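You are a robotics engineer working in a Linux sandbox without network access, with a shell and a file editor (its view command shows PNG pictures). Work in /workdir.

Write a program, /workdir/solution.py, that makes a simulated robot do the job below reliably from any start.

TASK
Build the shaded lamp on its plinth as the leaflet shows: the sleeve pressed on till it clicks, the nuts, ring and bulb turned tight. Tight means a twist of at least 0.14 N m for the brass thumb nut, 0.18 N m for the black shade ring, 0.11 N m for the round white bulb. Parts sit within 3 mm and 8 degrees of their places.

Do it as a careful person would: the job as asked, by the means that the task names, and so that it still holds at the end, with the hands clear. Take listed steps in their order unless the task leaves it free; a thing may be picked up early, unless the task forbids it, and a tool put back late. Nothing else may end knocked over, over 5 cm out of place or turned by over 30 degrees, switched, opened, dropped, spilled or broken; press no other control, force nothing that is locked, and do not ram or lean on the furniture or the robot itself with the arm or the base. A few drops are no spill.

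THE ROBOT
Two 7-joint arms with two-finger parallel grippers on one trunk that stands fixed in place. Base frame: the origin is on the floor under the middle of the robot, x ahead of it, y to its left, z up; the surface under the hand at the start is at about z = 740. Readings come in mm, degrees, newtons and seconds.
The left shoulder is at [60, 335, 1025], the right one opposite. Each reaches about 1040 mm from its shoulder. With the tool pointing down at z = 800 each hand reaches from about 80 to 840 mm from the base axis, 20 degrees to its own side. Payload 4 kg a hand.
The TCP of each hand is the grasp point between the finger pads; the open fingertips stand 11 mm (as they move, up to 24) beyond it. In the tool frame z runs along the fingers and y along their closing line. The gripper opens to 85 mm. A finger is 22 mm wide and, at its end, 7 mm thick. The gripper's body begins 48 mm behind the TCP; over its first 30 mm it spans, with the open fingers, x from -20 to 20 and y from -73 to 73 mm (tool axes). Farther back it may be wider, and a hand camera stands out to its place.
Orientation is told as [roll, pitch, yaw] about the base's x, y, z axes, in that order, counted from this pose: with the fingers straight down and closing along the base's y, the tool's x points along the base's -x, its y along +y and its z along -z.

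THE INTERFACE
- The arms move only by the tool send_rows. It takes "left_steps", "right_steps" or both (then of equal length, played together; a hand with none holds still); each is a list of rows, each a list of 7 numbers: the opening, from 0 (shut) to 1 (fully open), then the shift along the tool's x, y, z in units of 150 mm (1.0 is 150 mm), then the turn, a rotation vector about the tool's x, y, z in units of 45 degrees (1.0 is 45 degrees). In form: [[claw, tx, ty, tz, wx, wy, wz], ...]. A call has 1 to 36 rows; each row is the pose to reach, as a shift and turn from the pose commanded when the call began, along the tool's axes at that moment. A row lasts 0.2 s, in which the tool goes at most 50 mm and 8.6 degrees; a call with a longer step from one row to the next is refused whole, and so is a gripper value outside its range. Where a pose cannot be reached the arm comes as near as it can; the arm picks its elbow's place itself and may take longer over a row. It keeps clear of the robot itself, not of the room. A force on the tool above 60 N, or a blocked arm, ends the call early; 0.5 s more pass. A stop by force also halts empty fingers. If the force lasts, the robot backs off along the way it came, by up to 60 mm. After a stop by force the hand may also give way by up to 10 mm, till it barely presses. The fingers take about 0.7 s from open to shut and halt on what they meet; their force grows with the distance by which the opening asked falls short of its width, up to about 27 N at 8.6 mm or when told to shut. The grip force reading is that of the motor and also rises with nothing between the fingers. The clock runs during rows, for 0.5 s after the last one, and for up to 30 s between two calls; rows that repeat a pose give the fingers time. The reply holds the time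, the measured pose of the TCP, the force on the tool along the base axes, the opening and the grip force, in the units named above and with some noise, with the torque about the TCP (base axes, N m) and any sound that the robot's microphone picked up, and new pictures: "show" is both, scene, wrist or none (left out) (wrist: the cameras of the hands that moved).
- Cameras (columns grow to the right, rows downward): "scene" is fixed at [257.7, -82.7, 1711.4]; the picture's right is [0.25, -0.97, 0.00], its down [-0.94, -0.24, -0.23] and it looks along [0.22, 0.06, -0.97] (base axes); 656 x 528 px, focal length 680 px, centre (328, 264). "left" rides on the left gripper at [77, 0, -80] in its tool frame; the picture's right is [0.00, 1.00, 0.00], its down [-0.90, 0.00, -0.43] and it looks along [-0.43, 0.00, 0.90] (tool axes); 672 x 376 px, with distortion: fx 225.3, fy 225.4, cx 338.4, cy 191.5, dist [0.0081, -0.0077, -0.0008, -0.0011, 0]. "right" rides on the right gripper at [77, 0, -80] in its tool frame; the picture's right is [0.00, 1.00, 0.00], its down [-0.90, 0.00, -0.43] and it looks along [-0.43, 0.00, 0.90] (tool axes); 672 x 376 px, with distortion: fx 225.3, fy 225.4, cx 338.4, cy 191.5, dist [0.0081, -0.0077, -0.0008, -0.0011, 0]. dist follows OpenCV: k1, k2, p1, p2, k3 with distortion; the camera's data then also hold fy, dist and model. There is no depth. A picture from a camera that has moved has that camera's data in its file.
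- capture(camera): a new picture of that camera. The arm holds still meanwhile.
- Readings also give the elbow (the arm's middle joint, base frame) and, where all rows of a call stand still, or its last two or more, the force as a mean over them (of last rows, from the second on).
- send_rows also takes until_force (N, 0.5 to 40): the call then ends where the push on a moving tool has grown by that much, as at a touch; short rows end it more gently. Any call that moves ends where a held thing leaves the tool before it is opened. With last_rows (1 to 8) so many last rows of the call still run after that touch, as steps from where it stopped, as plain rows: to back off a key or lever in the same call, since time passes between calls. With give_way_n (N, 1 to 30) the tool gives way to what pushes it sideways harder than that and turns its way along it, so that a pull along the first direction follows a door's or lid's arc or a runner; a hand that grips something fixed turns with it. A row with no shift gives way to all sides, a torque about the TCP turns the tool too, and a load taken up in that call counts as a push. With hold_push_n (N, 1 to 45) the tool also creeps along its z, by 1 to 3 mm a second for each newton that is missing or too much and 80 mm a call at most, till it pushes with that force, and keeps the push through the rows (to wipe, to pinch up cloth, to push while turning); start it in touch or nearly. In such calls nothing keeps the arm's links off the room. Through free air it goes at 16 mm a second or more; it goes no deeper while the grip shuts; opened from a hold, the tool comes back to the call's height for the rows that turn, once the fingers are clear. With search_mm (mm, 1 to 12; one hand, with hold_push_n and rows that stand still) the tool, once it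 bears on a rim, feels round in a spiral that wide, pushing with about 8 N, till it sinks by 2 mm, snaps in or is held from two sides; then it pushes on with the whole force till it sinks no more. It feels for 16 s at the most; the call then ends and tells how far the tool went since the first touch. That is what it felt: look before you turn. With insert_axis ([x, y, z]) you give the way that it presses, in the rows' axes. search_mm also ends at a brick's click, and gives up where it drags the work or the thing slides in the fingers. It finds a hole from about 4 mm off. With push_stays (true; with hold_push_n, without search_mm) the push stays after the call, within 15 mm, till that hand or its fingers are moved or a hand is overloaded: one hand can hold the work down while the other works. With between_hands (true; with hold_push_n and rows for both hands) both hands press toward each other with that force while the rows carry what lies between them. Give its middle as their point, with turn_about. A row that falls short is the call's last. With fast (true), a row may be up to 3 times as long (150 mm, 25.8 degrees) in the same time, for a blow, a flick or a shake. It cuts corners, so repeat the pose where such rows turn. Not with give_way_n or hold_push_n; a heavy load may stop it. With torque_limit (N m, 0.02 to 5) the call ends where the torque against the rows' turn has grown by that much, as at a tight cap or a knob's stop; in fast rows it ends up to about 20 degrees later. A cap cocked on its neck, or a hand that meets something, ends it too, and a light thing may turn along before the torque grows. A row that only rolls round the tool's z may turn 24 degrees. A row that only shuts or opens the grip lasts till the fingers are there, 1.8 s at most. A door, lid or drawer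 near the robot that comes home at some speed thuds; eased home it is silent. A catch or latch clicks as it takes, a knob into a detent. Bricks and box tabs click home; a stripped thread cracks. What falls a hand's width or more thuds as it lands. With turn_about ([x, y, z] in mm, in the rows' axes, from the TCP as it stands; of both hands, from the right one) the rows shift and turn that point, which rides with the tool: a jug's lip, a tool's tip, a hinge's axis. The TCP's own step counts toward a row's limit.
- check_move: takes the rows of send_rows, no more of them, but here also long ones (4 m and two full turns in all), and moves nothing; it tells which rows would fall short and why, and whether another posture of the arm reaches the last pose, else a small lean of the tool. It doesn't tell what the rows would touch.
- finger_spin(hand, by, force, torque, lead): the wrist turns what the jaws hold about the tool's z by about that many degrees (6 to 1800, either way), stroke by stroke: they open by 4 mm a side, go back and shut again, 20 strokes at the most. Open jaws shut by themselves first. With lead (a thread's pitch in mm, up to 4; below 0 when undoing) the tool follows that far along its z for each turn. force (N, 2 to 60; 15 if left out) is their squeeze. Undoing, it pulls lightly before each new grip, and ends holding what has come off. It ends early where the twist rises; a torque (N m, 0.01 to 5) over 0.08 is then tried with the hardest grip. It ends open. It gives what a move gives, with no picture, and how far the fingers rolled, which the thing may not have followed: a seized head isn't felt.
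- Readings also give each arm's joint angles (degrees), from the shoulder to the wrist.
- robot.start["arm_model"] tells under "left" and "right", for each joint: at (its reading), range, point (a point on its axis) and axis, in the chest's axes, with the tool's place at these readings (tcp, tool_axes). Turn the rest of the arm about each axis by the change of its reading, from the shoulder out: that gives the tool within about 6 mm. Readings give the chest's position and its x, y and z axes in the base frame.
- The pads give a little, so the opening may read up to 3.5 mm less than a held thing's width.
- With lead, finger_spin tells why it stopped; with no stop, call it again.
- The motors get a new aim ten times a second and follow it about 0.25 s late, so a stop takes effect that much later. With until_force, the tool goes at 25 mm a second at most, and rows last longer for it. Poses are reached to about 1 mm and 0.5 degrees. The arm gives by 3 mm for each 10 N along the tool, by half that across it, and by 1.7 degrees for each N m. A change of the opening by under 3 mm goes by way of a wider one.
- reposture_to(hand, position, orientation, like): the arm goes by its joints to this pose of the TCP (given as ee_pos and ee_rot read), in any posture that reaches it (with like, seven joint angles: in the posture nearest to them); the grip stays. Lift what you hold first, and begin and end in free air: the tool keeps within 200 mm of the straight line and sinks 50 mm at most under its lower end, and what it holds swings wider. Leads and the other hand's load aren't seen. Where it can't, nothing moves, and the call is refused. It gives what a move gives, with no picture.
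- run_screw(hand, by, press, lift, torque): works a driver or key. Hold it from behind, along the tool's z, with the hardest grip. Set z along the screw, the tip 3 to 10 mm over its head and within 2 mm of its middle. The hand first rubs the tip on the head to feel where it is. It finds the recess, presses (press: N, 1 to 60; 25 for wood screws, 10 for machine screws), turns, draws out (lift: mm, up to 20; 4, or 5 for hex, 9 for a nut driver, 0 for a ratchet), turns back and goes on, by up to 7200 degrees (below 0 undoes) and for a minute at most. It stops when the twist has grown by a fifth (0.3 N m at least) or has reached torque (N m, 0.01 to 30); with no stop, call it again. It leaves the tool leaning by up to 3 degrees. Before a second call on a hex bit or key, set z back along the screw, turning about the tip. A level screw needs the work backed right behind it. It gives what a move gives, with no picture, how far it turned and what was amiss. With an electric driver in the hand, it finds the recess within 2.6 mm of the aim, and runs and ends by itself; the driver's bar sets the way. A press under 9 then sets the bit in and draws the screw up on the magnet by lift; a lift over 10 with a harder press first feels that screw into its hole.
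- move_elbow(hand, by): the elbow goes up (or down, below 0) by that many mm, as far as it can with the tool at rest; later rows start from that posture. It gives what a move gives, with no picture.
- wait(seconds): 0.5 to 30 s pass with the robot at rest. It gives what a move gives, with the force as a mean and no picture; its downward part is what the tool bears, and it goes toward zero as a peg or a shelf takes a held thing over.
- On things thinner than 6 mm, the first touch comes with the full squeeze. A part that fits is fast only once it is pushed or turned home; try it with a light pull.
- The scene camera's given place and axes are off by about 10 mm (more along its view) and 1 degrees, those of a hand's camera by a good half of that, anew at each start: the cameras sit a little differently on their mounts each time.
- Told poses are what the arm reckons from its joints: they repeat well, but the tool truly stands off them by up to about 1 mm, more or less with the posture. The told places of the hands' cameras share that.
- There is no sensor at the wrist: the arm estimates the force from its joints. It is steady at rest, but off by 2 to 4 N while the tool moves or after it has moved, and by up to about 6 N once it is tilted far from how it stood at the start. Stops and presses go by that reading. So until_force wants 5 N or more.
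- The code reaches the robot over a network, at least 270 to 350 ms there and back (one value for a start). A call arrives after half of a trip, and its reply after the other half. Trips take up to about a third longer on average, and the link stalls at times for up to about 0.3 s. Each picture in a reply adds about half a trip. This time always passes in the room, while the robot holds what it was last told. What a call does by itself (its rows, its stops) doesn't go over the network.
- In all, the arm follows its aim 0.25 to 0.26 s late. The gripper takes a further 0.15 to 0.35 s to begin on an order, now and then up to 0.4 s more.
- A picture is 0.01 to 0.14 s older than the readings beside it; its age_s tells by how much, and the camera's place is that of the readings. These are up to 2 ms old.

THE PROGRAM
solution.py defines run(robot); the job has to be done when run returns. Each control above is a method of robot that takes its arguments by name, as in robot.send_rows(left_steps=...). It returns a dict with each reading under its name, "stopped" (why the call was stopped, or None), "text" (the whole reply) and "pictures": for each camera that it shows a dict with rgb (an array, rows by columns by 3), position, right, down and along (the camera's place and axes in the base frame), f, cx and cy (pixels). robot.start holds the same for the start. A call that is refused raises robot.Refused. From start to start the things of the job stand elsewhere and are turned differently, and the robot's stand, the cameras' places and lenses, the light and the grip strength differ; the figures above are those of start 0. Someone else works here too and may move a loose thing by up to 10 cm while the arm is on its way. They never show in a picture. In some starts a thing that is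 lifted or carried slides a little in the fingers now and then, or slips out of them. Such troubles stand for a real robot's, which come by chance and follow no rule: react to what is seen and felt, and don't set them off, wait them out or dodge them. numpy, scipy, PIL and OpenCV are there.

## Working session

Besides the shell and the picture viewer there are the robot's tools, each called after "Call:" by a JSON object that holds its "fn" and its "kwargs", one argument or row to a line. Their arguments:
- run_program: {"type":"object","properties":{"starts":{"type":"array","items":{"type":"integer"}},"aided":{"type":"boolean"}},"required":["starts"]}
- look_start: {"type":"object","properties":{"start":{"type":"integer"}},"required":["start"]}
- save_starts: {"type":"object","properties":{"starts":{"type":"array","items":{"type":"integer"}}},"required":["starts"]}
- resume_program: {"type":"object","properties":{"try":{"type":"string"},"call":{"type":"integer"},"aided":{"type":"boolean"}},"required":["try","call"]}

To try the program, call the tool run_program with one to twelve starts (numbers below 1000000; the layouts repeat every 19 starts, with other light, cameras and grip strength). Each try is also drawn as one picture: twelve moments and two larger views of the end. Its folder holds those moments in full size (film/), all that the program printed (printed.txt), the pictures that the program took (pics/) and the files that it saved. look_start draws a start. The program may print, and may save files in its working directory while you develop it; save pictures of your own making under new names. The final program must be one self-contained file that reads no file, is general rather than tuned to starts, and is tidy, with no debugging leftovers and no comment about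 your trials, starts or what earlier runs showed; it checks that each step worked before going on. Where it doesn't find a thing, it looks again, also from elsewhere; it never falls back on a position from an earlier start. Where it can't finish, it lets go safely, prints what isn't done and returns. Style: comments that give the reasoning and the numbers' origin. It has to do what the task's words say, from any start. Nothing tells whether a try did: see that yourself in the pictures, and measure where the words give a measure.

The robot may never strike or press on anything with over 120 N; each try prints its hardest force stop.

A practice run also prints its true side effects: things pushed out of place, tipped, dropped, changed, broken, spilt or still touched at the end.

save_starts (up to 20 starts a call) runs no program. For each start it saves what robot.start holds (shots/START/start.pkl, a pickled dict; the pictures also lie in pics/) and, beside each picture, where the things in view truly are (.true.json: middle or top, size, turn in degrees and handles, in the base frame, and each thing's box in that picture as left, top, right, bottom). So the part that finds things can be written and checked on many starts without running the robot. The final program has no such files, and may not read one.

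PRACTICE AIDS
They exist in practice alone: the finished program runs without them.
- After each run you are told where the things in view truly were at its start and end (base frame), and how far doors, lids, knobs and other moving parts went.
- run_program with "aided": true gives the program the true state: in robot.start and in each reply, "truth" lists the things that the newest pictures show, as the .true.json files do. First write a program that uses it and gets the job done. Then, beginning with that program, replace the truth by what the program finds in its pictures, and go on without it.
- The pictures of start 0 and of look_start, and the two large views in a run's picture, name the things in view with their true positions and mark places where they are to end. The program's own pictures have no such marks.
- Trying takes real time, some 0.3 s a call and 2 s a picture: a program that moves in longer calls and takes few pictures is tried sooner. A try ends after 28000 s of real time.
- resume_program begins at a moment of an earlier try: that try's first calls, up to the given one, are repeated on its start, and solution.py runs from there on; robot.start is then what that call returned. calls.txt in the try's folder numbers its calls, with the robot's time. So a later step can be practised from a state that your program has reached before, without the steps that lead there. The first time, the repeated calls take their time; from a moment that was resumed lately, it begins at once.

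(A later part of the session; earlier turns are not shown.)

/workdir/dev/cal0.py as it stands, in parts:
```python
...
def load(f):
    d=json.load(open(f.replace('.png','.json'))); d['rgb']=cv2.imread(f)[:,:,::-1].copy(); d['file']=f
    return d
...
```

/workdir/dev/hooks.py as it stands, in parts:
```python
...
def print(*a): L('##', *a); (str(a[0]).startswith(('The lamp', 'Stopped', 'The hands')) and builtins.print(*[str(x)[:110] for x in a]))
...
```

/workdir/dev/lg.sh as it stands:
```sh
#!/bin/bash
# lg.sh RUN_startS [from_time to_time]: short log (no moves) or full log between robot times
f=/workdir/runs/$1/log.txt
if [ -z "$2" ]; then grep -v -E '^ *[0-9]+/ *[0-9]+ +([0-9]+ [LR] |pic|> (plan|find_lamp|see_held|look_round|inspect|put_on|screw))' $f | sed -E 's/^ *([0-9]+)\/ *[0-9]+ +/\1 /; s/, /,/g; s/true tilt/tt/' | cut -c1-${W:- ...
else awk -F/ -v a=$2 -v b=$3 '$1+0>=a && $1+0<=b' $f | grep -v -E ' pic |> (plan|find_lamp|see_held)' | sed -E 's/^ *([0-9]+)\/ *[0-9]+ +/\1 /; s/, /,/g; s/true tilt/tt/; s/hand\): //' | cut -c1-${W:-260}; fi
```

```bash
cd /workdir && cat dev/src/c_view.py
```

```text
# ---------------------------------------------------------------- pictures

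# Colours as ranges of redness, goldness and lightness: logarithms of ratios to the green mat
# in the same camera, which takes out that camera's cast and gain.
COLOURS = {'mat': ((-0.4, 0.08), (-0.1, 0.25), (-0.8, 0.4)),
           'wood': ((0.36, 0.8), (-0.15, 0.1), (-0.9, 0.0)),
           'brass': ((0.05, 0.9), (0.18, 2), (-2, 1.5)),
           'beige': ((0.15, 0.48), (-0.13, 2), (-0.8, 1.3)),
           'black': ((-0.1, 0.6), (-0.4, 0.1), (-5, -0.4)),
           'white': ((0.03, 0.5), (-0.35, 0.02), (0.15, 3))}


def lookup(image, uv, how=cv2.INTER_LINEAR):
    """The image's values at a two-dimensional array of points."""
    return cv2.remap(image, np.float32(uv), None, how)


class View:
    """One picture, freed of its distortion, with the place it was taken from."""

    CELL = 4        # pixels, the grid of the map of what blocks the sight

    def __init__(self, picture, mount=np.zeros(6)):
        self.f = np.array([picture['f'], picture.get('fy', picture['f'])])
        self.centre = np.array([picture['cx'], picture['cy']])
        self.K = np.array([[self.f[0], 0, self.centre[0]], [0, self.f[1], self.centre[1]], [0, 0, 1]])
        self.size = picture['rgb'].shape[1::-1]
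        source, _ = cv2.initUndistortRectifyMap(self.K, np.array(picture.get('dist', np.zeros(5)), float),
                                                None, self.K, self.size, cv2.CV_32FC2)
        self.rgb = cv2.remap(np.ascontiguousarray(picture['rgb']), source, None, cv2.INTER_CUBIC,
                             borderMode=cv2.BORDER_REPLICATE)
        axes = np.array([picture['right'], picture['down'], picture['along']], float).T
        self.told = Pose(picture['position'], Rotation.from_matrix(axes).as_matrix())
        self.remount(mount)
        self.free = np.full((self.size[1] // self.CELL, self.size[0] // self.CELL), 1e4, np.float32)
        self.free[[0, -1]] = self.free[:, [0, -1]] = 0
        self.mat, self.maps = None, {}

    def remount(self, mount):
        """Corrects the told place by a shift and a turn in the camera's own axes."""
        self.pose = self.told @ Pose(mount[:3], turn(mount[3:], 1))

    def project(self, points):
        q = np.float32(points - self.pose.p) @ np.float32(self.K @ self.pose.R.T).T
        depth = np.maximum(q[..., 2], 1)
        return q[..., :2] / depth[..., None], depth

    def rays(self, uv):
        """Directions in the camera's axes, of depth 1."""
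        return np.concatenate([(uv - self.centre) / self.f, np.ones_like(uv[..., :1])], -1)

    def block(self, corners):
        """Notes that the sight ends at the convex body with these corners."""
        uv, depth = self.project(corners)
        shadow = np.zeros(self.free.shape, np.uint8)
        cv2.fillConvexPoly(shadow, cv2.convexHull(np.int32(uv[depth > 5] / self.CELL)), 1)
        shadow = cv2.dilate(shadow, np.ones((3, 3), np.uint8)) > 0
        self.free[shadow] = np.minimum(self.free[shadow], np.median(depth) - 10)

    def cell(self, uv):
        index = (uv / self.CELL).astype(int)
        return index[..., 1].clip(0, self.free.shape[0] - 1), index[..., 0].clip(0, self.free.shape[1] - 1)

    def sees(self, uv, depth):
        return (depth > 20) & (depth < self.free[self.cell(uv)])

    def colour(self, name):
        """How well each pixel agrees with one of COLOURS, from 0 to 255."""
        if name not in self.maps:
            r, g, b = np.moveaxis(np.log((cv2.GaussianBlur(np.float32(self.rgb), None, 0.8) + 6) / (self.mat + 6)), 2, 0)
            agreement = 255.0
            for value, (low, high), soft in zip((r - g, g - b - 0.55 * (r - g), (r + g + b) / 3),
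                                                COLOURS[name], (0.1, 0.1, 0.3)):
                agreement = agreement * np.clip(np.minimum(value - low, high - value) / soft + 0.5, 0, 1)
            self.maps[name] = np.uint8(agreement)
        return self.maps[name]

    def rough_edges(self, uv, normal):
        """Like the second measure of edges(), but on a blurred picture, and quick."""
        if 'edges' not in self.maps:
            soft = cv2.GaussianBlur(np.float32(self.rgb), None, 1.2)
            gx, gy = (cv2.Sobel(soft, -1, dx, 1 - dx, scale=0.125) for dx in (1, 0))
            xx, yy, xy = (gx * gx).sum(2), (gy * gy).sum(2), (gx * gy).sum(2)
            doubled = np.dstack([xx - yy, 2 * xy]) / (xx + yy + (2.5 + 0.01 * soft.sum(2)) ** 2)[..., None]
            self.maps['edges'] = np.int16(1000 * doubled)
        m, x, y = lookup(self.maps['edges'], uv), normal[..., 0], normal[..., 1]
        return (m[..., 0] * (x * x - y * y) + m[..., 1] * 2 * x * y) / 1000

    def edges(self, uv, normal):
        """By how much the colour changes faster across an edge than along it: as it is, and
        scaled to level off at 1 for clear edges, whatever their contrast."""
        if 'fine' not in self.maps:
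            self.maps['fine'] = cv2.GaussianBlur(np.int16(self.rgb) * 16, None, 0.6)
        a, b, c, d = (np.float32(lookup(self.maps['fine'], uv + 0.5 * way, cv2.INTER_CUBIC)) / 16
                      for way in (normal, -normal, normal[..., ::-1] * [1, -1], normal[..., ::-1] * [-1, 1]))
        across, along = ((a - b) ** 2).sum(-1), ((c - d) ** 2).sum(-1)
        faint = 3.2 + 0.013 * c.sum(-1)     # the grain, which grows with the brightness
        return across - along, (across - along) / (across + along + faint ** 2)

    def across(self, points, ways):
        """Where edge points fall in the picture, whether they are in sight, and the edge's normal."""
        uv, depth = self.project(points)
        along = unit(self.project(points + 0.5 * ways)[0] - uv)
        return uv, self.sees(uv, depth), np.stack([-along[..., 1], along[..., 0]], -1)


def calibrate(views):
    """The camera's error on its mount: the one that makes the rays to each spot, seen in two of
    the pictures, meet. Returns it and those spots, or None if too few were matched."""
    sift = cv2.SIFT_create(contrastThreshold=0.012, enable_precise_upscale=True)
    spots = []
    for view in views:
        keys, marks = sift.detectAndCompute(cv2.cvtColor(view.rgb, cv2.COLOR_RGB2GRAY), None)
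        uv = np.array([k.pt for k in keys])
        use = (np.array([k.size for k in keys]) < 10) & view.sees(uv, 150)
        spots.append((unit(view.rays(uv[use])), np.sqrt(marks / marks.sum(1, keepdims=True))[use]))
    pairs, rays = [], []
    for i, a in enumerate(views):
        for j, b in enumerate(views[:i]):
            alike = spots[i][1] @ spots[j][1].T
            best, top = alike.argmax(1), np.sort(alike, 1)[:, -2:]
            sure = (alike.argmax(0)[best] == np.arange(len(best))) & (1 - top[:, 1] < 0.64 * (1 - top[:, 0]))
            ra, rb = spots[i][0][sure], spots[j][0][best[sure]]
            wa, wb, base = ra @ a.told.R.T, rb @ b.told.R.T, b.told.p - a.told.p
            square = np.cross(wa, wb)
            size = (square ** 2).sum(1) + 1e-9
            ta, tb = ((np.cross(base, w) * square).sum(1) / size for w in (wb, wa))
            near = (abs(square @ base) < 25 * np.sqrt(size)) & (np.minimum(ta, tb) > 120) & (np.maximum(ta, tb) < 700)
            pairs += [(i, j)] * near.sum()
            rays.append(np.stack([ra[near], rb[near]], 1))
    if len(pairs) < 150:
        return None
    pairs, rays = np.array(pairs), np.vstack(rays)

    def sights(mount):
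        for view in views:
            view.remount(mount)
        axes, places = np.array([v.pose.R for v in views]), np.array([v.pose.p for v in views])
        return *np.einsum('npij,npj->pni', axes[pairs], rays), places[pairs[:, 0]], places[pairs[:, 1]]

    def misses(mount):
        wa, wb, a, b = sights(mount)
        spread = (np.cross(b - a, wa) ** 2 + np.cross(b - a, wb) ** 2).sum(1)
        return (np.cross(wa, wb) * (b - a)).sum(1) / np.sqrt(spread) * views[0].f[0]

    mount = np.zeros(6)
    for pixels in (3, 1, 0.4):
        mount = least_squares(misses, mount, loss='cauchy', f_scale=pixels).x
    wa, wb, a, b = sights(mount)
    square = np.cross(wa, wb)
    size = (square ** 2).sum(1) + 1e-9
    points = a + wa * ((np.cross(b - a, wb) * square).sum(1) / size)[:, None]
    return mount, points[(abs(misses(mount)) < 0.7) & (size > 0.15 ** 2)]


# ---------------------------------------------------------------- fitting a shape to pictures

def visible_outline(shape, pose, view, covers):
    """The rows of the shape's outline that are hidden neither by itself nor by the covers."""
    rows = shape.outline(pose.inverse()(view.pose.p))
    for cover in covers:
        into = cover.pose.inverse()
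        points, eye = (into @ pose)(rows[:, :3]), into(view.pose.p)
        off = np.linalg.norm(np.cross(cover.shape.middle - points, unit(eye - points)), axis=1)
        doubtful = np.flatnonzero(off < cover.shape.size)
        rows = np.delete(rows, doubtful[~cover.shape.in_sight(points[doubtful], eye)], 0)
    return rows


def fit(shape, pose, views, shift=(5, 5, 5), twist=(10, 10, 10), reach=4.0, covers=(), axes=np.eye(3)):
    """Moves the shape until its outline lies on the pictures' edges. shift (mm) and twist
    (degrees) say how far off the given pose may be, along and about these axes; reach is
    how far, in pixels, edges are first looked for. Returns the pose, the share of the outline
    that lies on an edge, and how much outline was in sight (about 1 for each 2 mm)."""
    both = np.kron(np.eye(2), axes)
    stiffness = both / np.r_[shift, np.radians(twist)] ** 2 @ both.T
    moved, share, amount = np.zeros(6), 0.0, 0.0
    for pixels in [reach, reach] + list(np.geomspace(reach, 1.5, 4)) + [1.5]:
        steps = np.arange(-math.ceil(2 * pixels) - 1, math.ceil(2 * pixels) + 2) / 2
        middle = pose(shape.middle)
        H, g, share, amount = stiffness.copy(), -stiffness @ moved, 0.0, 0.0
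        for view in views:
            rows = visible_outline(shape, pose, view, covers)
            points = pose(rows[:, :3])
            uv, seen, normal = view.across(points, rows[:, 3:6] @ pose.R.T)
            if seen.sum() < 5:
                continue
            points, uv, normal, weight = points[seen], uv[seen], normal[seen], rows[seen, 6]
            raw, clear = view.edges(uv[:, None] + normal[:, None] * steps[:, None], normal[:, None])
            raw = np.sqrt(np.maximum(raw, 0))
            before, here, after = raw[:, :-2], raw[:, 1:-1], raw[:, 2:]
            appeal = ((here >= before) & (here > after)) * here ** 0.5 * np.exp(-(steps[1:-1] / pixels) ** 2)
            pick = np.arange(len(uv)), appeal.argmax(1)
            bend = np.minimum(before[pick] - 2 * here[pick] + after[pick], -1e-6)
            off = steps[1:-1][pick[1]] + np.clip(0.25 * (before[pick] - after[pick]) / bend, -0.25, 0.25)
            trust = weight * (appeal[pick] > 0) * np.maximum(clear[:, 1:-1][pick], 0)
            share += trust @ np.exp(-(off / 0.9) ** 2)
            amount += weight.sum()
            # Pixels across the edge for each mm that a point moves. Neighbouring points err
            # together, so each counts as good to 1 pixel only.
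            q = (points - view.pose.p) @ view.pose.R
            slope = normal * view.f / q[:, 2:]
            slope = np.c_[slope, -(slope * q[:, :2]).sum(1) / q[:, 2]] @ view.pose.R.T
            J = np.c_[slope, np.cross(points - middle, slope)]
            trust /= 1 + (off / (0.4 * pixels)) ** 2
            H += (J.T * trust) @ J
            g += (J.T * trust) @ off
        step = np.linalg.solve(H, g)
        moved += step
        R = Rotation.from_rotvec(step[3:]).as_matrix() @ pose.R
        pose = Pose(middle + step[:3] - R @ shape.middle, R)
    return pose, share / max(amount, 1), amount


def best_fit(shape, pose, offsets, *how):
    """The best of several fits, for a pose that may be off by more than its edges are apart."""
    return max((fit(shape, pose.shifted(offset), *how) for offset in offsets), key=lambda f: f[1])
```

```bash
cd /workdir && python - <<'E'
import json,glob
import numpy as np
for s in range(19):
    T={}
    for f in glob.glob(f'shots/{s}/pics/*.true.json'):
        j=json.load(open(f))
        for x in j if isinstance(j,list) else j['things']: T[x['name']]=x
    b=T['shaded lamp work board']; l=T.get('shaded lamp leaflet')
    a=np.radians(b['yaw']+90); R=np.array([[np.cos(a),np.sin(a)],[-np.sin(a),np.cos(a)]])
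    if l: print(s,(R@(np.array(l['centre'][:2])-b['centre'][:2])).round(),round(l['yaw']-b['yaw']),l['size'], [k for k in T if 'door' in k or 'wall' in k or 'table' in k])
print(l)
E
ls runs/047_start206/film runs/047_start206/pics | head -150 | tr '\n' ' '
```

```text
0 [256. -17.] 3 [420.0, 193.0, 265.0] []
1 [278. -13.] -1 [420.0, 193.0, 265.0] []
2 [283.  29.] 0 [420.0, 193.0, 265.0] []
3 [273. -30.] -1 [420.0, 193.0, 265.0] []
4 [266.  -1.] 5 [420.0, 193.0, 265.0] []
5 [278. -25.] -2 [420.0, 193.0, 265.0] []
6 [249. -34.] -3 [420.0, 193.0, 265.0] []
7 [264. -64.] -3 [420.0, 193.0, 265.0] []
8 [253.  22.] 1 [420.0, 193.0, 265.0] []
9 [278.  35.] 1 [420.0, 193.0, 265.0] []
10 [279.   6.] 2 [420.0, 193.0, 265.0] []
11 [250. -33.] -2 [420.0, 193.0, 265.0] ['door lever']
12 [271. -21.] -5 [420.0, 193.0, 265.0] []
13 [268. -13.] 3 [420.0, 193.0, 265.0] []
14 [266.   2.] 4 [420.0, 193.0, 265.0] []
15 [262. -51.] -3 [420.0, 193.0, 265.0] []
16 [247.  -4.] -2 [420.0, 193.0, 265.0] []
17 [269.  20.] -3 [420.0, 193.0, 265.0] []
18 [280.  26.] 2 [420.0, 193.0, 265.0] []
{'name': 'shaded lamp leaflet', 'centre': [705.0, -64.0, 873.0], 'size': [420.0, 193.0, 265.0], 'yaw': -88.0, 'tilt': 0, 'foot_top_z': [740.0, 1005.0], 'box': [-16, 185, 326, 396]}
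runs/047_start206/film: 00_0s.png 01_33s.png 02_115s.png 03_181s.png 04_269s.png 05_384s.png 06_598s.png 07_822s.png 08_1019s.png 09_1194s.png 10_1479s.png 11_1639s.png  runs/047_start206/pics: 000_left.json 000_left.png 000_right.json 000_right.png 000_scene.json 000_scene.png 002_left.json 002_left.png 004_right.json 004_right.png 009_left.json 009_left.png 011_left.json 011_left.png 014_left.json 014_left.png 016_left.json 016_left.png 019_left.json 019_left.png 021_left.json 021_left.png 024_left.json 024_left.png 028_right.json 028_right.png 031_right.json 031_right.png 033_right.json 033_right.png 036_right.json 036_right.png 038_right.json 038_right.png 041_right.json 041_right.png 043_right.json 043_right.png 049_left.json 049_left.png 052_left.json 052_left.png 054_left.json 054_left.png 062_left.json 062_left.png 065_left.json 065_left.png 067_left.json 067_left.png 076_left.json 076_left.png 078_left.json 078_left.png 080_left.json 080_left.png 085_left.json 085_left.png 087_left.json 087_left.png 090_left.json 090_left.png 105_left.json 105_left.png 107_left.json 107_left.png 109_left.json 109_left.png 115_right.json 115_right.png 117_right.json 117_right.png 120_right.json 120_right.png 127_right.json 127_right.png 136_right.json 136_right.png 138_right.json 138_right.png 140_right.json 140_right.png 147_right.json 147_right.png 155_right.json 155_right.png 157_right.json 157_right.png 159_right.json 159_right.png 166_right.json 166_right.png 168_right.json 168_right.png 170_right.json 170_right.png 179_right.json 179_right.png 181_right.json 181_right.png 183_right.json 183_right.png 190_right.json 190_right.png 192_right.json 192_right.png 194_right.json 194_right.png 196_right.json 196_right.png 255_right.json 255_right.png 257_right.json 257_right.png 259_right.json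 259_right.png 264_right.json 264_right.png 266_right.json 266_right.png 268_right.json 268_right.png 271_right.json 271_right.png 273_right.json 273_right.png 275_right.json 275_right.png 277_right.json 277_right.png 279_right.json 279_right.png 282_right.json 282_right.png 284_right.json 
```

View /workdir/runs/047_start206/film.png

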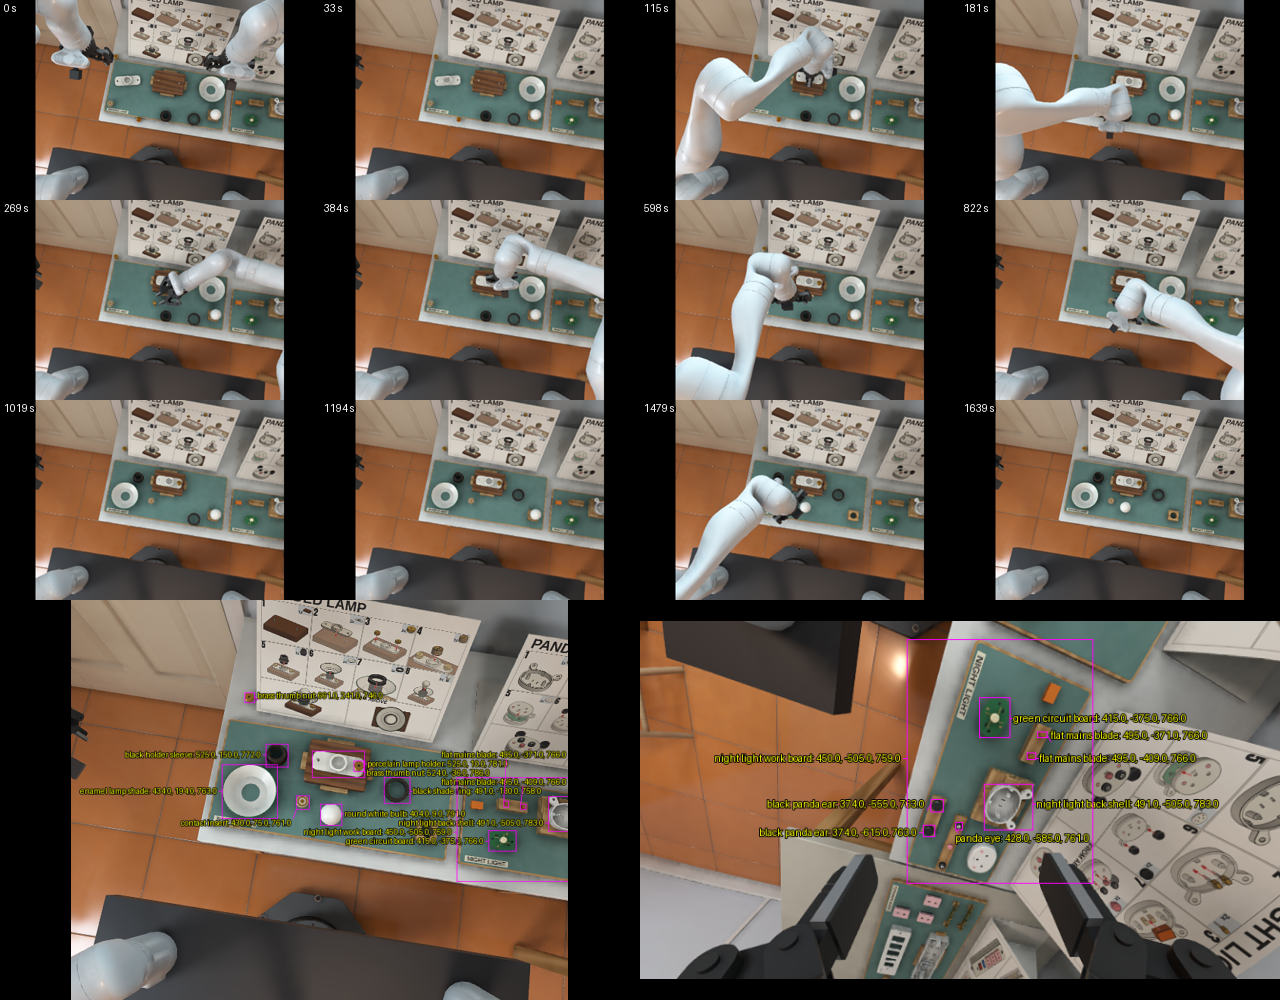

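```bash
cd /workdir && cat > w/lefts.py <<'E'
import re,glob,sys,collections,numpy as np
D=collections.defaultdict(list)
for f in sorted(glob.glob('runs/04[57]_start*/log.txt')+glob.glob('runs/033_start*/log.txt')):
    L=open(f).read().split('\n'); name=None; lamp=None
    for i,l in enumerate(L):
        m=re.search(r'> inspect (.*)',l)
        if m: name=m.group(1)
        m=re.search(r'< inspect left (\S+) .*err \[(.*?)\]',l)
        if m and m.group(1)!='None':
            nxt=L[i+1]
            D[name,'on' if 'is on' in nxt or 'not on its seat' in nxt else 'other'].append((float(m.group(1)),float(m.group(2).split(',')[2]),f[5:17]))
for k,v in sorted(D.items()):
    a=np.array([x[:2] for x in v]); print(k,len(v),'left',a[:,0].mean().round(1),a[:,0].std().round(1),np.sort(a[:,0])[[0,1,-3,-2,-1]],'errz',a[:,1].mean().round(1),a[:,1].std().round(1),np.sort(a[:,1])[[0,1,-3,-2,-1]]) if len(v)>3 else print(k,v)
E
python w/lefts.py; W=200 dev/lg.sh 047_start207 120 290 | cut -c1-200 | head -90
```

```text
('bulb', 'on') 25 left 0.1 0.6 [-1.7 -0.5  0.9  0.9  1.5] errz 0.2 0.5 [-1.  -0.6  0.7  0.8  1.1]
('bulb', 'other') 73 left 7.6 3.3 [-0.7 -0.5 10.4 10.4 11. ] errz 0.4 0.5 [-1.  -0.6  1.3  1.3  1.4]
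('holder', 'on') 36 left -0.4 0.6 [-1.9 -1.4  0.2  0.3  0.9] errz -0.1 0.4 [-1.  -0.7  0.6  0.6  0.8]
('insert', 'on') 32 left 0.9 0.7 [-0.6 -0.5  1.7  1.7  3. ] errz 0.9 0.6 [-0.4 -0.4  1.6  1.9  2.4]
('shade', 'on') 31 left 0.1 0.8 [-1.  -0.9  1.1  2.1  2.4] errz 0.2 0.7 [-0.5 -0.4  0.5  2.4  2.8]
('shade ring', 'on') 29 left -0.1 0.6 [-1.2 -1.   0.7  0.8  1.1] errz 0.1 0.6 [-1.6 -0.9  0.8  1.   1. ]
('shade ring', 'other') 36 left 6.2 3.3 [-0.6 -0.5  8.6  8.8  8.9] errz 0.0 0.5 [-1.4 -0.9  0.7  0.7  1.1]
('sleeve', 'on') 31 left 0.3 0.6 [-1.6 -0.6  1.2  1.3  1.4] errz 0.1 0.5 [-0.9 -0.8  0.8  0.8  1.3]
('thumb nut', 'on') 67 left 0.0 0.6 [-1.5 -1.4  1.2  1.2  1.3] errz 0.4 0.5 [-0.8 -0.6  1.2  1.3  1.6]
('thumb nut', 'other') 81 left 3.8 2.5 [-3.1 -3.   5.9  5.9  5.9] errz -0.0 0.9 [-2.5 -2.4  1.3  1.3  1.5]
126 58 R 16  [381.0,-441.0,1059.0] [0.0,0.3,-70.1] F [0.0,-0.5,-0.1] Tz 0.08 w 85.1 0.1 j [76,126]  
126 off [1.0,-1.0,-1.0]
129 59 L 13  [382.6,21.8,988.5] [0.1,4.9,20.1] F [0.2,0.3,-1.3] Tz -0.08 w 85.1 0.1 j [72,108]  
132 61 L 5  [453.0,-80.7,896.1] [18.1,-0.1,19.9] F [-1.2,-1.3,-0.8] Tz -0.2 w 85.1 0.2 j [97,102]  
132 off [0.7,-0.8,1.1]
134 63 L 7  [432.1,135.1,911.3] [-0.3,-8.0,20.1] F [0.9,-0.2,-1.2] Tz -0.22 w 85.1 0.1 j [48,108]  
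137 65 L 4  [310.8,171.5,889.1] [0.0,7.7,40.3] F [1.2,-1.1,-0.3] Tz -0.04 w 85.1 0.0 j [44,108]  
140 67 L 7  [373.5,189.4,911.6] [0.0,-0.2,95.1] F [-0.2,-2.4,0.1] Tz -0.34 w 85.1 0.1 j [48,54]  
143 69 L 9  [291.9,126.8,921.8] [-0.1,-5.0,160.3] F [-0.9,0.1,0.1] Tz -0.25 w 85.1 0.0 j [54,-21]  
145 71 L 5  [296.9,9.2,918.9] [9.8,-4.8,-169.9] F [0.1,0.3,-0.2] Tz -0.31 w 85.1 0.0 j [44,-51]  
145 locate holder (120,192) [399.8,124.3,759.0] tilt 0 | err [-0.2,-0.7,-0.0] tt 0 11.3s
145 < plan left final True lean 0 grasp [0.0,0.0,23.8] open 62 picktilt 0 posture [-19.6,37.2,-26.2,404.4] -> [424.7,-40.3,774.9] tilt 0 posture [-19.1,52.0,-42.1,530.1]
153 74 L 1  [297.0,9.5,919.2] [9.8,-5.3,-170.0] F [-1.5,-0.3,0.3] Tz 0.02 w 62.4 0.0 j [45,-50]  
157 75 L 13  [334.8,126.8,830.4] [0.0,0.0,87.8] F [0.4,-0.4,-0.9] Tz -0.24 w 62.4 0.1 j [33,37]  
159 77 L 4  [464.9,122.0,830.3] [0.1,0.0,87.9] F [-0.8,-0.6,-1.9] Tz -0.18 w 62.4 0.0 j [45,48]  
161 79 L 2  [399.8,125.0,831.1] [-0.3,0.0,87.9] F [-1.0,0.5,-1.8] Tz -0.38 w 62.4 0.0 j [39,43]  
161 locate holder (87,87) [399.8,124.7,759.0] tilt 0 | err [-0.2,-0.3,-0.0] tt 0 2.2s
161 < plan left final True lean 0 grasp [0.0,0.0,23.8] open 62 picktilt 0 posture [-19.7,37.2,-26.2,404.2] -> [424.7,-40.3,774.9] tilt 0 posture [-19.1,52.0,-42.1,530.1]
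165 82 L 1  [400.3,124.9,830.8] [0.0,0.0,87.9] F [-0.7,-0.3,-1.3] Tz -0.29 w 62.4 0.1 j [39,43]  
169 83 L 14 f9 [399.6,124.6,775.0] [0.0,0.0,87.9] F [0.0,-1.4,-0.6] Tz -0.01 w 62.4 0.1 j [30,40]  
171 84 L 1  [399.8,124.6,775.4] [-0.1,0.0,87.9] F [0.3,-0.3,-1.2] Tz -0.12 w 43.9 36.9 j [30,40]  
171 > put_on holder
174 85 L 12  [359.3,-40.5,828.6] [-0.1,-0.1,90.0] F [-0.3,-0.2,-2.2] Tz -0.12 w 43.9 37.5 j [47,24]  
176 87 L 4  [434.3,-41.1,828.5] [0.0,-0.1,90.0] F [-0.2,0.3,-1.7] Tz -0.1 w 39.9 37.3 j [53,32]  
178 89 L 1  [425.2,-40.0,829.4] [-0.1,-0.1,90.0] F [0.2,-0.3,-0.8] Tz -0.26 w 39.9 37.1 j [52,31]  
178 < see_held moved [0.0,-0.3,7.1] 0.0deg shares [0.25,0.44,0.47,0.38] [425.6,-39.9,806.3] tilt 0 | err [0.6,-0.9,1.3] tt 3
178 < find_lamp plinth moved [-0.5,-0.4,0.0] 0.19deg share 0.51 n 590 [424.1,-40.6,770.4] tilt 0 | err [-0.9,-0.6,1.4] tt 0
180 91 L 1  [423.8,-41.1,822.2] [-0.1,0.0,90.0] F [-1.5,-1.7,-0.4] Tz -0.19 w 39.9 37.1 j [51,30]  
182 92 L 10 f6 [423.8,-41.4,812.1] [-0.1,-0.1,89.9] F [0.1,-1.9,0.9] Tz -0.08 w 39.9 37.2 j [50,30] row 8 (left TOUCH; cmd now lies on the row's line,as far along as the tool got 
184 93 L 2  [423.8,-41.0,823.9] [-0.1,-0.1,90.0] F [-0.1,-1.1,-2.2] Tz -0.27 w 39.9 36.6 j [51,30]  
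185 94 L 3  [433.8,-41.1,836.2] [0.0,0.0,90.0] F [-0.6,-1.2,-1.5] Tz -0.24 w 39.9 36.4 j [54,32]  
187 96 L 4  [358.2,-39.9,836.7] [0.1,-0.1,90.0] F [0.4,0.3,-1.0] Tz -0.05 w 39.9 37.1 j [48,24]  
190 98 L 4  [423.9,-41.4,835.9] [0.3,-0.1,90.0] F [-1.0,-0.2,-0.7] Tz -0.2 w 39.9 37.0 j [53,31]  
190 < see_held moved [-0.1,-0.1,0.2] 6.0deg shares [0.51,0.35,0.32,0.35] [424.3,-41.1,812.6] tilt 6 | err [0.3,-1.1,-0.4] tt 8
190 < find_lamp plinth moved [0.2,0.2,0.0] 0.05deg share 0.50 n 597 [424.3,-40.4,770.4] tilt 0 | err [-0.7,-1.4,1.4] tt 0
191 100 L 1  [424.3,-39.1,822.3] [0.1,6.3,90.1] F [-1.4,0.1,-1.3] Tz -0.21 w 39.9 37.0 j [43,34]  
193 101 L 10 f6 [424.5,-38.7,817.2] [0.1,6.2,90.1] F [-0.6,-0.1,0.4] Tz -0.23 w 39.9 37.0 j [42,34] row 6 (left TOUCH; cmd now lies on the row's line,as far along as the tool got 
194 102 L 1  [424.3,-39.2,823.9] [0.1,6.2,90.1] F [1.9,-1.0,-1.4] Tz -0.18 w 39.9 37.0 j [43,34]  
196 103 L 3  [433.9,-39.0,835.9] [0.2,6.2,90.1] F [-0.7,-0.1,-1.6] Tz -0.22 w 39.9 37.1 j [46,35]  
198 105 L 4  [358.7,-37.6,836.1] [0.1,6.2,90.1] F [0.1,0.1,-0.7] Tz -0.2 w 39.9 36.7 j [39,28]  
200 107 L 4  [424.0,-38.0,835.1] [-0.1,6.2,90.1] F [-0.4,0.0,-1.9] Tz -0.14 w 39.9 36.9 j [44,34]  
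200 < see_held moved [-0.2,0.3,-0.6] 0.0deg shares [0.5,0.34,0.32,0.42] [424.2,-40.0,812.6] tilt 0 | err [0.2,-1.0,0.6] tt 3
200 < find_lamp plinth moved [0.1,0.4,0.0] 0.12deg share 0.62 n 571 [424.5,-40.0,770.4] tilt 0 | err [-0.5,-0.0,1.4] tt 0
202 109 L 1  [424.4,-37.4,821.6] [-0.2,6.2,89.6] F [-0.9,-0.8,-1.4] Tz -0.06 w 39.9 36.9 j [43,34]  
205 110 L 10 f6 [424.5,-37.8,814.3] [-0.2,6.3,89.5] F [-0.3,-1.2,-1.0] Tz -0.03 w 39.9 37.5 j [42,34] row 7 (left TOUCH; cmd now lies on the row's line,as far along as the tool got 
206 111 L 2  [424.6,-37.6,823.8] [-0.2,6.2,89.6] F [0.0,0.7,-2.3] Tz -0.36 w 39.9 36.9 j [43,34]  
207 112 L 3  [434.1,-38.9,835.2] [-0.2,6.2,89.6] F [0.1,-1.1,-1.7] Tz -0.13 w 39.9 36.8 j [46,35]  
210 114 L 4  [359.9,-37.3,835.7] [-0.3,6.2,89.5] F [0.3,-0.3,-1.2] Tz -0.35 w 39.9 36.5 j [39,28]  
212 116 L 4  [424.0,-38.8,835.4] [-0.1,6.2,89.6] F [-0.8,-0.7,-1.9] Tz -0.21 w 39.9 36.7 j [45,34]  
212 < see_held moved [-0.1,0.3,0.4] 4.5deg shares [0.62,0.5,0.34,0.33] [423.9,-40.7,812.4] tilt 4 | err [-1.1,-1.7,0.4] tt 5
212 < find_lamp plinth moved [0.3,0.3,-0.0] 0.48deg share 0.60 n 572 [424.8,-39.7,770.4] tilt 0 | err [-1.2,-0.7,1.4] tt 0
214 118 L 1  [423.7,-37.3,822.2] [0.6,10.2,89.0] F [0.8,0.1,-1.5] Tz -0.27 w 39.9 37.1 j [39,37]  
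216 119 L 10 f6 [424.5,-36.8,812.3] [0.7,10.3,89.2] F [0.5,-0.8,1.2] Tz -0.14 w 39.9 36.5 j [38,37] row 8 (left TOUCH; cmd now lies on the row's line,as far along as the tool got 
218 120 L 2  [424.4,-36.3,823.2] [0.7,10.4,89.3] F [-0.1,0.2,-1.9] Tz -0.26 w 39.9 36.5 j [39,38]  
220 121 L 6  [360.7,-36.1,835.2] [0.7,10.4,89.2] F [-0.1,0.4,-2.7] Tz -0.15 w 39.6 35.7 j [35,32]  
222 123 L 4  [435.5,-36.4,835.6] [0.4,10.5,89.1] F [1.4,-0.5,-1.0] Tz -0.29 w 39.6 35.5 j [41,39]  
224 125 L 1  [425.0,-35.4,835.5] [0.3,10.4,89.1] F [0.6,0.9,-0.9] Tz -0.28 w 39.6 36.4 j [40,38]  
224 < see_held moved [-0.2,-0.8,0.2] 0.0deg shares [0.28,0.24,0.28,0.27] [425.4,-38.8,812.5] tilt 0 | err [0.4,0.2,1.5] tt 6
224 < find_lamp plinth moved [0.4,0.2,-0.0] 0.07deg share 0.64 n 558 [425.2,-39.5,770.4] tilt 0 | err [-0.8,-0.5,1.4] tt 0
225 127 L 1  [424.6,-37.1,822.0] [0.4,10.5,89.1] F [0.8,-0.4,-1.4] Tz -0.1 w 39.6 35.1 j [38,37]  
227 128 L 10 f6 [424.8,-37.1,818.4] [0.4,10.5,89.1] F [-0.1,0.2,1.1] Tz -0.09 w 39.6 35.7 j [38,37] row 5 (left TOUCH; cmd now lies on the row's line,as far along as the tool got 
228 129 L 1  [424.4,-36.9,823.3] [0.4,10.4,89.1] F [-0.7,-0.7,-0.8] Tz -0.09 w 39.6 35.5 j [39,37]  
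231 130 L 6  [359.2,-35.2,836.1] [0.6,10.4,89.0] F [0.1,-0.8,-0.8] Tz -0.23 w 39.6 35.9 j [35,32]  
233 132 L 4  [435.1,-37.4,835.5] [0.6,10.4,89.1] F [0.2,0.1,-1.3] Tz -0.14 w 39.6 35.2 j [42,39]  
234 134 L 1  [425.1,-35.5,836.6] [0.3,10.4,89.0] F [0.7,0.6,-1.8] Tz -0.24 w 39.6 35.5 j [40,38]  
234 < see_held moved [0.1,-0.6,1.6] 0.0deg shares [0.29,0.27,0.25,0.26] [426.1,-39.3,812.0] tilt 0 | err [1.1,-0.3,0.0] tt 0
234 < find_lamp plinth moved [0.1,-0.3,0.0] 0.02deg share 0.60 n 564 [425.3,-39.8,770.4] tilt 0 | err [-0.7,-0.8,1.4] tt 0
236 136 L 1  [425.6,-34.8,823.7] [0.4,10.4,89.0] F [0.1,-0.9,-0.7] Tz -0.2 w 39.6 35.4 j [39,38]  
239 137 L 10 f6 [426.1,-35.0,818.4] [0.4,10.4,89.0] F [0.1,0.8,0.4] Tz -0.06 w 39.6 35.7 j [38,37] row 6 (left TOUCH; cmd now lies on the row's line,as far along as the tool got 
240 138 L 1  [426.6,-34.7,825.2] [0.4,10.4,89.0] F [0.1,-0.2,-1.9] Tz -0.32 w 39.6 35.5 j [39,38]  
241 139 L 3  [434.5,-37.3,836.8] [0.5,10.4,89.0] F [-1.1,0.6,-1.1] Tz -0.17 w 39.6 35.4 j [42,38]  
243 141 L 4  [359.5,-34.8,837.7] [0.3,10.3,89.0] F [0.9,-0.7,-0.5] Tz -0.22 w 39.6 35.3 j [35,32]  
246 143 L 4  [424.0,-36.0,837.0] [0.5,10.4,89.1] F [-0.6,-0.9,-1.0] Tz -0.17 w 39.6 35.2 j [41,38]  
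246 < see_held moved [-0.0,-0.5,0.1] 0.0deg shares [0.31,0.25,0.28,0.25] [425.4,-39.8,812.3] tilt 0 | err [0.4,-0.8,-0.7] tt 0
246 < find_lamp plinth moved [-0.3,0.2,0.0] 0.13deg share 0.58 n 556 [425.0,-39.6,770.4] tilt 0 | err [-1.0,-0.6,1.4] tt 0
248 145 L 1  [422.1,-34.4,822.9] [0.4,10.4,89.0] F [0.4,-0.3,0.2] Tz -0.26 w 39.6 35.5 j [38,37]  
249 146 L 10 f6 [422.8,-34.8,818.4] [0.4,10.4,89.0] F [-1.5,-0.2,0.9] Tz -0.12 w 39.6 35.4 j [38,37] row 5 (left TOUCH; cmd now lies on the row's line,as far along as the tool got 
251 147 L 1  [422.5,-34.2,825.3] [0.5,10.3,89.1] F [0.0,0.4,-1.4] Tz -0.17 w 39.6 35.8 j [39,37]  
253 148 L 6  [359.2,-32.9,837.5] [0.7,10.4,88.7] F [-0.2,0.2,-1.1] Tz 0.02 w 39.6 35.2 j [35,32]  
255 150 L 4  [433.9,-38.1,836.5] [0.4,10.5,88.6] F [-1.6,0.0,-3.2] Tz -0.28 w 39.6 35.9 j [42,39]  
257 152 L 1  [423.4,-35.0,838.0] [0.3,10.5,88.6] F [-0.4,-0.1,-1.6] Tz -0.24 w 39.6 35.0 j [40,38]  
257 < see_held moved [-0.0,-0.4,-0.1] 0.0deg shares [0.31,0.25,0.25,0.26] [425.3,-38.8,813.4] tilt 0 | err [1.3,0.2,-0.6] tt 0
257 < find_lamp plinth moved [0.3,0.3,0.0] 0.08deg share 0.64 n 556 [425.2,-39.4,770.4] tilt 0 | err [-0.8,-0.4,1.4] tt 0
259 154 L 1  [421.7,-37.1,823.9] [0.3,10.5,88.6] F [-0.3,0.4,-1.5] Tz -0.05 w 39.6 35.5 j [38,37]  
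261 155 L 10 f6 [422.1,-37.7,818.4] [0.3,10.5,88.6] F [-1.2,0.0,1.1] Tz -0.14 w 39.6 34.7 j [38,37] row 6 (left TOUCH; cmd now lies on the row's line,as far along as the tool got 
262 156 L 1  [421.8,-37.3,825.0] [0.4,10.5,88.6] F [-0.4,-0.4,-2.3] Tz -0.27 w 39.6 36.0 j [39,37]  
264 157 L 6  [359.0,-31.9,837.6] [0.2,10.5,88.6] F [0.7,-0.6,-0.2] Tz -0.3 w 39.6 35.7 j [34,32]  
266 159 L 4  [433.5,-37.8,836.9] [0.4,10.5,89.1] F [0.1,0.7,-1.4] Tz -0.19 w 39.6 35.5 j [42,38]  
268 161 L 1  [422.5,-35.2,837.6] [0.3,10.5,89.1] F [-0.1,-2.1,-1.6] Tz -0.12 w 39.6 35.6 j [40,37]  
268 < see_held moved [-0.0,-0.3,-0.1] 0.0deg shares [0.3,0.24,0.23,0.25] [424.7,-38.9,813.1] tilt 0 | err [1.7,0.1,-0.9] tt 0
```

```bash
cd /workdir && W=200 dev/lg.sh 047_start195 760 985 | grep -E 'f6|<|##|>' | cut -c1-220 | head -70; grep -n -E "locate thumb|closed to|< plan" runs/047_start203/log.txt | sed -n 3,22p | cut -c1-230
```

```text
768 < see_held moved [-0.1,0.0,0.1] 0.0deg shares [0.6,0.24,0.29,0.61] [524.7,-39.1,815.4] tilt 0 | err [1.7,-0.1,3.4] tt 0
768 < find_lamp holder moved [-0.1,0.1,0.0] 0.03deg share 0.60 n 717 [524.6,-39.1,781.3] tilt 0 | err [-0.4,-0.1,0.3] tt 0
772 358 R 8 f6 [521.5,-39.4,813.6] [-0.1,0.2,178.7] F [3.2,0.5,2.2] Tz 0.18 w 27.9 28.8 j [55,-13] row 7 (right TOUCH; cmd now lies on the row's line,as far along as the tool got 
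775 > inspect insert
782 < find_lamp holder moved [-0.2,-0.3,0.0] 0.14deg share 0.58 n 701 [524.3,-39.4,781.3] tilt 0 | err [-0.7,-0.4,0.3] tt 0
782 < inspect left 0.9 shares [0.64,0.64,0.64] [524.3,-39.4,790.2] tilt 0 | err [0.3,-0.4,1.2] tt 0
782 ## The insert is on.
782 > pick_up sleeve
782 < plan right final True lean 0 grasp [0.0,0.0,46.0] open 57 picktilt 0 posture [-72.0,67.7,-55.7,650.0] -> [524.3,-39.4,788.3] tilt 0 posture [-69.7,59.1,-48.9,562.9]
793 < plan right final True lean 0 grasp [0.0,0.0,46.0] open 57 picktilt 0 posture [-72.0,67.7,-55.7,649.9] -> [524.3,-39.4,788.3] tilt 0 posture [-69.7,59.1,-48.9,562.9]
802 > put_on sleeve
812 < see_held moved [-0.1,-0.6,0.2] 0.0deg shares [0.53,0.34,0.26,0.52] [524.0,-39.1,835.2] tilt 0 | err [-0.0,0.9,0.2] tt 0
812 < find_lamp holder moved [0.1,-0.2,-0.0] 0.13deg share 0.57 n 632 [524.4,-39.5,781.3] tilt 0 | err [-0.6,-0.5,0.3] tt 0
817 387 R 9 f6 [524.8,-39.6,833.7] [-0.3,0.2,164.2] F [-2.5,1.9,-0.6] Tz 0.02 w 38.8 28.8 j [58,-27] row 9 (right TOUCH; cmd now lies on the row's line,as far along as the tool got ['heard: snap']
821 > inspect sleeve
828 < find_lamp holder moved [0.1,0.5,0.0] 0.09deg share 0.61 n 506 [524.5,-39.0,781.3] tilt 0 | err [-0.5,1.0,0.3] tt 0
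828 < inspect left -0.1 shares [0.59,0.59,0.59] [524.5,-39.0,808.1] tilt 0 | err [-0.5,1.0,0.1] tt 0
828 ## The sleeve is on.
828 > pick_up shade
828 < plan right final True lean 49 grasp [67.6,-0.0,28.0] open 10 picktilt 49 posture [-78.2,74.7,-6.1,403.9] -> [524.5,-39.0,805.7] tilt 0 posture [-62.4,72.6,-0.8,417.6]
840 < plan right final True lean 49 grasp [67.6,-0.0,28.0] open 10 picktilt 49 posture [-78.2,74.7,-6.1,403.7] -> [524.5,-39.0,805.7] tilt 0 posture [-62.4,72.6,-0.8,417.6]
848 > put_on shade
856 < see_held moved [1.8,0.6,-5.9] 0.7deg shares [0.92,0.66,0.16,0.14] [520.8,-36.0,861.1] tilt 1 | err [-3.2,3.0,2.1] tt 2
856 < find_lamp sleeve moved [0.0,-0.8,0.0] 0.00deg share 0.59 n 437 [524.5,-39.9,808.1] tilt 0 | err [-0.5,0.1,0.1] tt 0
860 416 R 15 f6 [462.5,-24.6,855.2] [48.5,0.1,-106.2] F [-0.4,2.4,2.1] Tz -0.27 w 2.8 24.5 j [28,-42] row 3 (right TOUCH; cmd now lies on the row's line,as far along as the tool got 
868 < see_held moved [0.1,-0.1,-0.5] 0.1deg shares [0.59,0.68,0.51,0.17] [523.6,-39.3,856.8] tilt 0 | err [-3.4,3.7,2.8] tt 1
868 < find_lamp sleeve moved [-0.5,0.3,0.0] 0.00deg share 0.59 n 433 [524.1,-39.6,808.1] tilt 0 | err [-0.9,0.4,0.1] tt 0
872 425 R 15 f6 [464.2,-24.4,855.2] [48.4,-0.2,-106.0] F [-1.9,2.2,5.0] Tz -0.17 w 2.8 24.9 j [29,-41] row 3 (right TOUCH; cmd now lies on the row's line,as far along as the tool got 
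880 < see_held moved [0.1,-0.0,-0.1] 0.1deg shares [0.59,0.68,0.56,0.17] [524.7,-39.3,856.8] tilt 0 | err [-2.3,2.7,2.8] tt 1
880 < find_lamp sleeve moved [0.6,-0.2,0.0] 0.00deg share 0.57 n 438 [524.6,-39.8,808.1] tilt 0 | err [-0.4,0.2,0.1] tt 0
883 434 R 15 f6 [463.3,-23.9,855.1] [48.4,-0.2,-106.0] F [-3.3,-0.7,2.8] Tz 0.18 w 2.8 24.5 j [29,-42] row 3 (right TOUCH; cmd now lies on the row's line,as far along as the tool got 
891 < see_held moved [-0.0,-0.0,-0.1] 0.1deg shares [0.57,0.68,0.53,0.15] [525.0,-39.9,857.8] tilt 0 | err [-3.0,3.1,2.8] tt 2
891 < find_lamp sleeve moved [-0.2,0.4,0.0] 0.00deg share 0.54 n 445 [524.4,-39.4,808.1] tilt 0 | err [-0.6,0.6,0.1] tt 0
895 443 R 15 f6 [461.8,-24.4,854.9] [48.5,-0.2,-105.9] F [-3.0,2.4,2.6] Tz -0.21 w 3.1 24.1 j [30,-43] row 3 (right TOUCH; cmd now lies on the row's line,as far along as the tool got 
903 < see_held moved [-0.1,0.1,0.3] 0.1deg shares [0.54,0.7,0.5,0.18] [523.6,-40.0,856.8] tilt 0 | err [-3.4,3.0,2.8] tt 1
903 < find_lamp sleeve moved [-0.6,0.0,0.0] 0.00deg share 0.59 n 433 [523.9,-39.4,808.1] tilt 0 | err [-1.1,0.6,0.1] tt 0
906 452 R 15 f6 [462.3,-24.6,854.7] [48.5,-0.2,-105.8] F [-0.5,1.6,2.2] Tz -0.22 w 2.8 23.9 j [30,-43] row 4 (right TOUCH; cmd now lies on the row's line,as far along as the tool got 
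914 < see_held moved [-0.1,-0.1,-0.2] 0.1deg shares [0.59,0.69,0.54,0.17] [523.4,-39.0,856.5] tilt 0 | err [-3.6,3.0,2.5] tt 1
914 < find_lamp sleeve moved [0.4,-0.4,0.0] 0.00deg share 0.61 n 422 [524.3,-39.7,808.1] tilt 0 | err [-0.7,0.3,0.1] tt 0
918 461 R 15 f6 [464.5,-22.8,854.8] [48.4,-0.1,-106.3] F [-0.9,0.1,3.0] Tz -0.17 w 2.8 23.9 j [31,-43] row 4 (right TOUCH; cmd now lies on the row's line,as far along as the tool got 
926 < see_held moved [0.1,0.0,-0.1] 0.1deg shares [0.61,0.67,0.52,0.17] [524.9,-39.3,856.9] tilt 0 | err [-3.1,2.7,2.9] tt 1
926 < find_lamp sleeve moved [0.6,-0.6,0.0] 0.00deg share 0.59 n 437 [524.9,-40.3,808.1] tilt 0 | err [-0.1,-0.3,0.1] tt 0
930 470 R 15 f6 [462.1,-23.4,854.9] [48.6,-0.1,-105.8] F [-1.7,0.2,2.1] Tz -0.05 w 3.1 23.2 j [31,-44] row 3 (right TOUCH; cmd now lies on the row's line,as far along as the tool got 
938 < see_held moved [-0.1,-0.1,-0.1] 0.1deg shares [0.59,0.68,0.52,0.18] [524.2,-40.5,856.7] tilt 0 | err [-3.8,3.5,2.7] tt 1
938 < find_lamp sleeve moved [-0.4,0.6,0.0] 0.00deg share 0.60 n 435 [524.5,-39.7,808.1] tilt 0 | err [-0.5,0.3,0.1] tt 0
941 479 R 15 f6 [462.4,-25.5,855.1] [48.4,-0.1,-105.8] F [-0.5,1.3,1.6] Tz -0.19 w 2.8 24.1 j [31,-45] row 3 (right TOUCH; cmd now lies on the row's line,as far along as the tool got 
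950 < see_held moved [0.1,0.1,0.1] 0.0deg shares [0.6,0.69,0.51,0.17] [524.2,-40.0,856.3] tilt 0 | err [-2.8,3.0,2.3] tt 1
950 < find_lamp sleeve moved [-0.2,0.2,0.0] 0.00deg share 0.62 n 434 [524.3,-39.6,808.1] tilt 0 | err [-0.7,0.4,0.1] tt 0
953 488 R 15 f6 [464.4,-25.4,855.0] [48.6,-0.3,-106.1] F [-0.7,1.6,3.1] Tz -0.18 w 2.8 24.1 j [32,-45] row 4 (right TOUCH; cmd now lies on the row's line,as far along as the tool got 
954 ## The shade is not on yet: the shade does not go on.
954 > recover
954 > set_down
957 < see_held moved [-2.6,0.5,3.2] 1.3deg shares [0.62,0.91,0.56,0.16] [526.1,-240.0,780.2] tilt 1 | err [-0.9,0.0,0.2] tt 1
964 > straighten
976 > pick_up shade
976 < plan right final True lean 41 grasp [65.8,-0.0,29.8] open 12 picktilt 41 posture [110.0,95.9,-43.2,639.0] -> [524.3,-39.6,805.7] tilt 0 posture [31.1,72.7,-63.0,611.1]
51:  86/ 203  < plan left final True lean 0 grasp [0.0, 0.0, 23.8] open 62 picktilt 0 posture [-56.1, 49.8, -39.8, 531.4] -> [524.9, 60.2, 773.9] tilt 0 posture [-35.9, 53.7, -43.7, 546.5]
62:  96/ 226  < plan left final True lean 0 grasp [0.0, 0.0, 23.8] open 62 picktilt 0 posture [-56.0, 49.8, -39.9, 531.5] -> [524.9, 60.2, 773.9] tilt 0 posture [-35.9, 53.7, -43.7, 546.5]
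96: 128/ 276  < plan left final True lean 0 grasp [0.0, 0.0, 29.0] open 40 picktilt 0 posture [-23.7, 52.7, -42.7, 552.2] -> [524.4, 14.6, 779.9] tilt 0 posture [-19.5, 57.8, -47.5, 572.1]
104: 137/ 287   locate thumb nut (87, 87) [462.4, -37.2, 758.0] tilt 0 | err [-0.6, -0.2, 0.0] true tilt 0 1.3s
106: 137/ 288  < plan left final True lean 0 grasp [0.0, 0.0, 29.0] open 40 picktilt 0 posture [-23.6, 52.7, -42.7, 552.3] -> [524.4, 14.6, 779.9] tilt 0 posture [-19.5, 57.8, -47.5, 572.1]
220: 350/ 655  < plan right final False lean 40 grasp [14.8, 0.0, 25.6] open 40 picktilt 16 posture [33.6, 58.2, -34.3, 605.0] -> [470.3, -51.4, 753.5] tilt 15 posture [97.7, 42.1, -42.1, 505.9]
230: 362/ 668   locate thumb nut (87, 87) [340.0, 242.1, 750.3] tilt 41 | err [-1.0, 0.1, 1.3] true tilt 41 0.9s
232: 362/ 680  < plan right final False lean 30 grasp [11.5, 0.0, 27.9] open 40 picktilt 21 posture [11.1, 53.0, -25.3, 575.8] -> [469.6, -50.0, 752.0] tilt 0 posture [105.9, 43.6, -43.2, 510.4]
238: 381/ 690  ! pick_up the fingers closed to 0.0 mm on the thumb nut
239: 381/ 690 ## The thumb nut is not on yet: the fingers closed to 0.0 mm on the thumb nut.
256: 391/ 718  < plan right final False lean 20 grasp [11.6, 0.0, 28.2] open 30 picktilt 26 posture [12.0, 66.5, -29.8, 613.0] -> [469.6, -50.0, 752.0] tilt 0 posture [89.5, 41.3, -40.9, 503.1]
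265: 409/ 730   locate thumb nut (87, 87) [339.4, 236.6, 746.0] tilt 0 | err [0.4, 0.6, 0.0] true tilt 0 1.0s
267: 409/ 732  < plan right final True lean 0 grasp [-4.0, 0.0, 29.0] open 40 picktilt 0 posture [100.0, 63.0, -51.9, 636.6] -> [525.7, 105.0, 779.9] tilt 0 posture [61.2, 68.4, -56.4, 648.4]
275: 419/ 743   locate thumb nut (87, 87) [339.9, 236.2, 746.0] tilt 0 | err [0.9, 0.2, 0.0] true tilt 0 1.4s
277: 419/ 745  < plan right final True lean 0 grasp [-4.0, 0.0, 29.0] open 40 picktilt 0 posture [100.0, 63.0, -51.9, 636.5] -> [525.7, 105.0, 779.9] tilt 0 posture [61.2, 68.4, -56.4, 648.4]
394: 616/1083  < plan right final True lean 0 grasp [0.0, 0.0, 34.1] open 46 picktilt 0 posture [-77.1, 54.8, -44.7, 566.0] -> [525.3, 59.8, 780.0] tilt 0 posture [-58.4, 64.2, -53.1, 618.1]
404: 625/1096  < plan right final True lean 0 grasp [0.0, 0.0, 34.1] open 46 picktilt 0 posture [-77.1, 54.8, -44.7, 565.6] -> [525.3, 59.8, 780.0] tilt 0 posture [-58.4, 64.2, -53.1, 618.1]
438: 657/1140  < plan right final True lean 0 grasp [0.0, 0.0, 46.0] open 57 picktilt 0 posture [-71.1, 66.9, -55.2, 645.2] -> [525.2, 59.9, 788.0] tilt 0 posture [-72.7, 66.5, -55.1, 621.6]
448: 666/1152  < plan right final True lean 0 grasp [0.0, 0.0, 46.0] open 57 picktilt 0 posture [-71.1, 66.9, -55.2, 645.2] -> [525.2, 59.9, 788.0] tilt 0 posture [-72.7, 66.5, -55.1, 621.6]
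486: 701/1197  < plan right final True lean 49 grasp [67.6, -0.0, 28.0] open 10 picktilt 49 posture [-67.8, 78.0, -13.1, 486.2] -> [524.7, 60.1, 805.8] tilt 0 posture [-51.3, 75.3, -7.4, 509.6]
```

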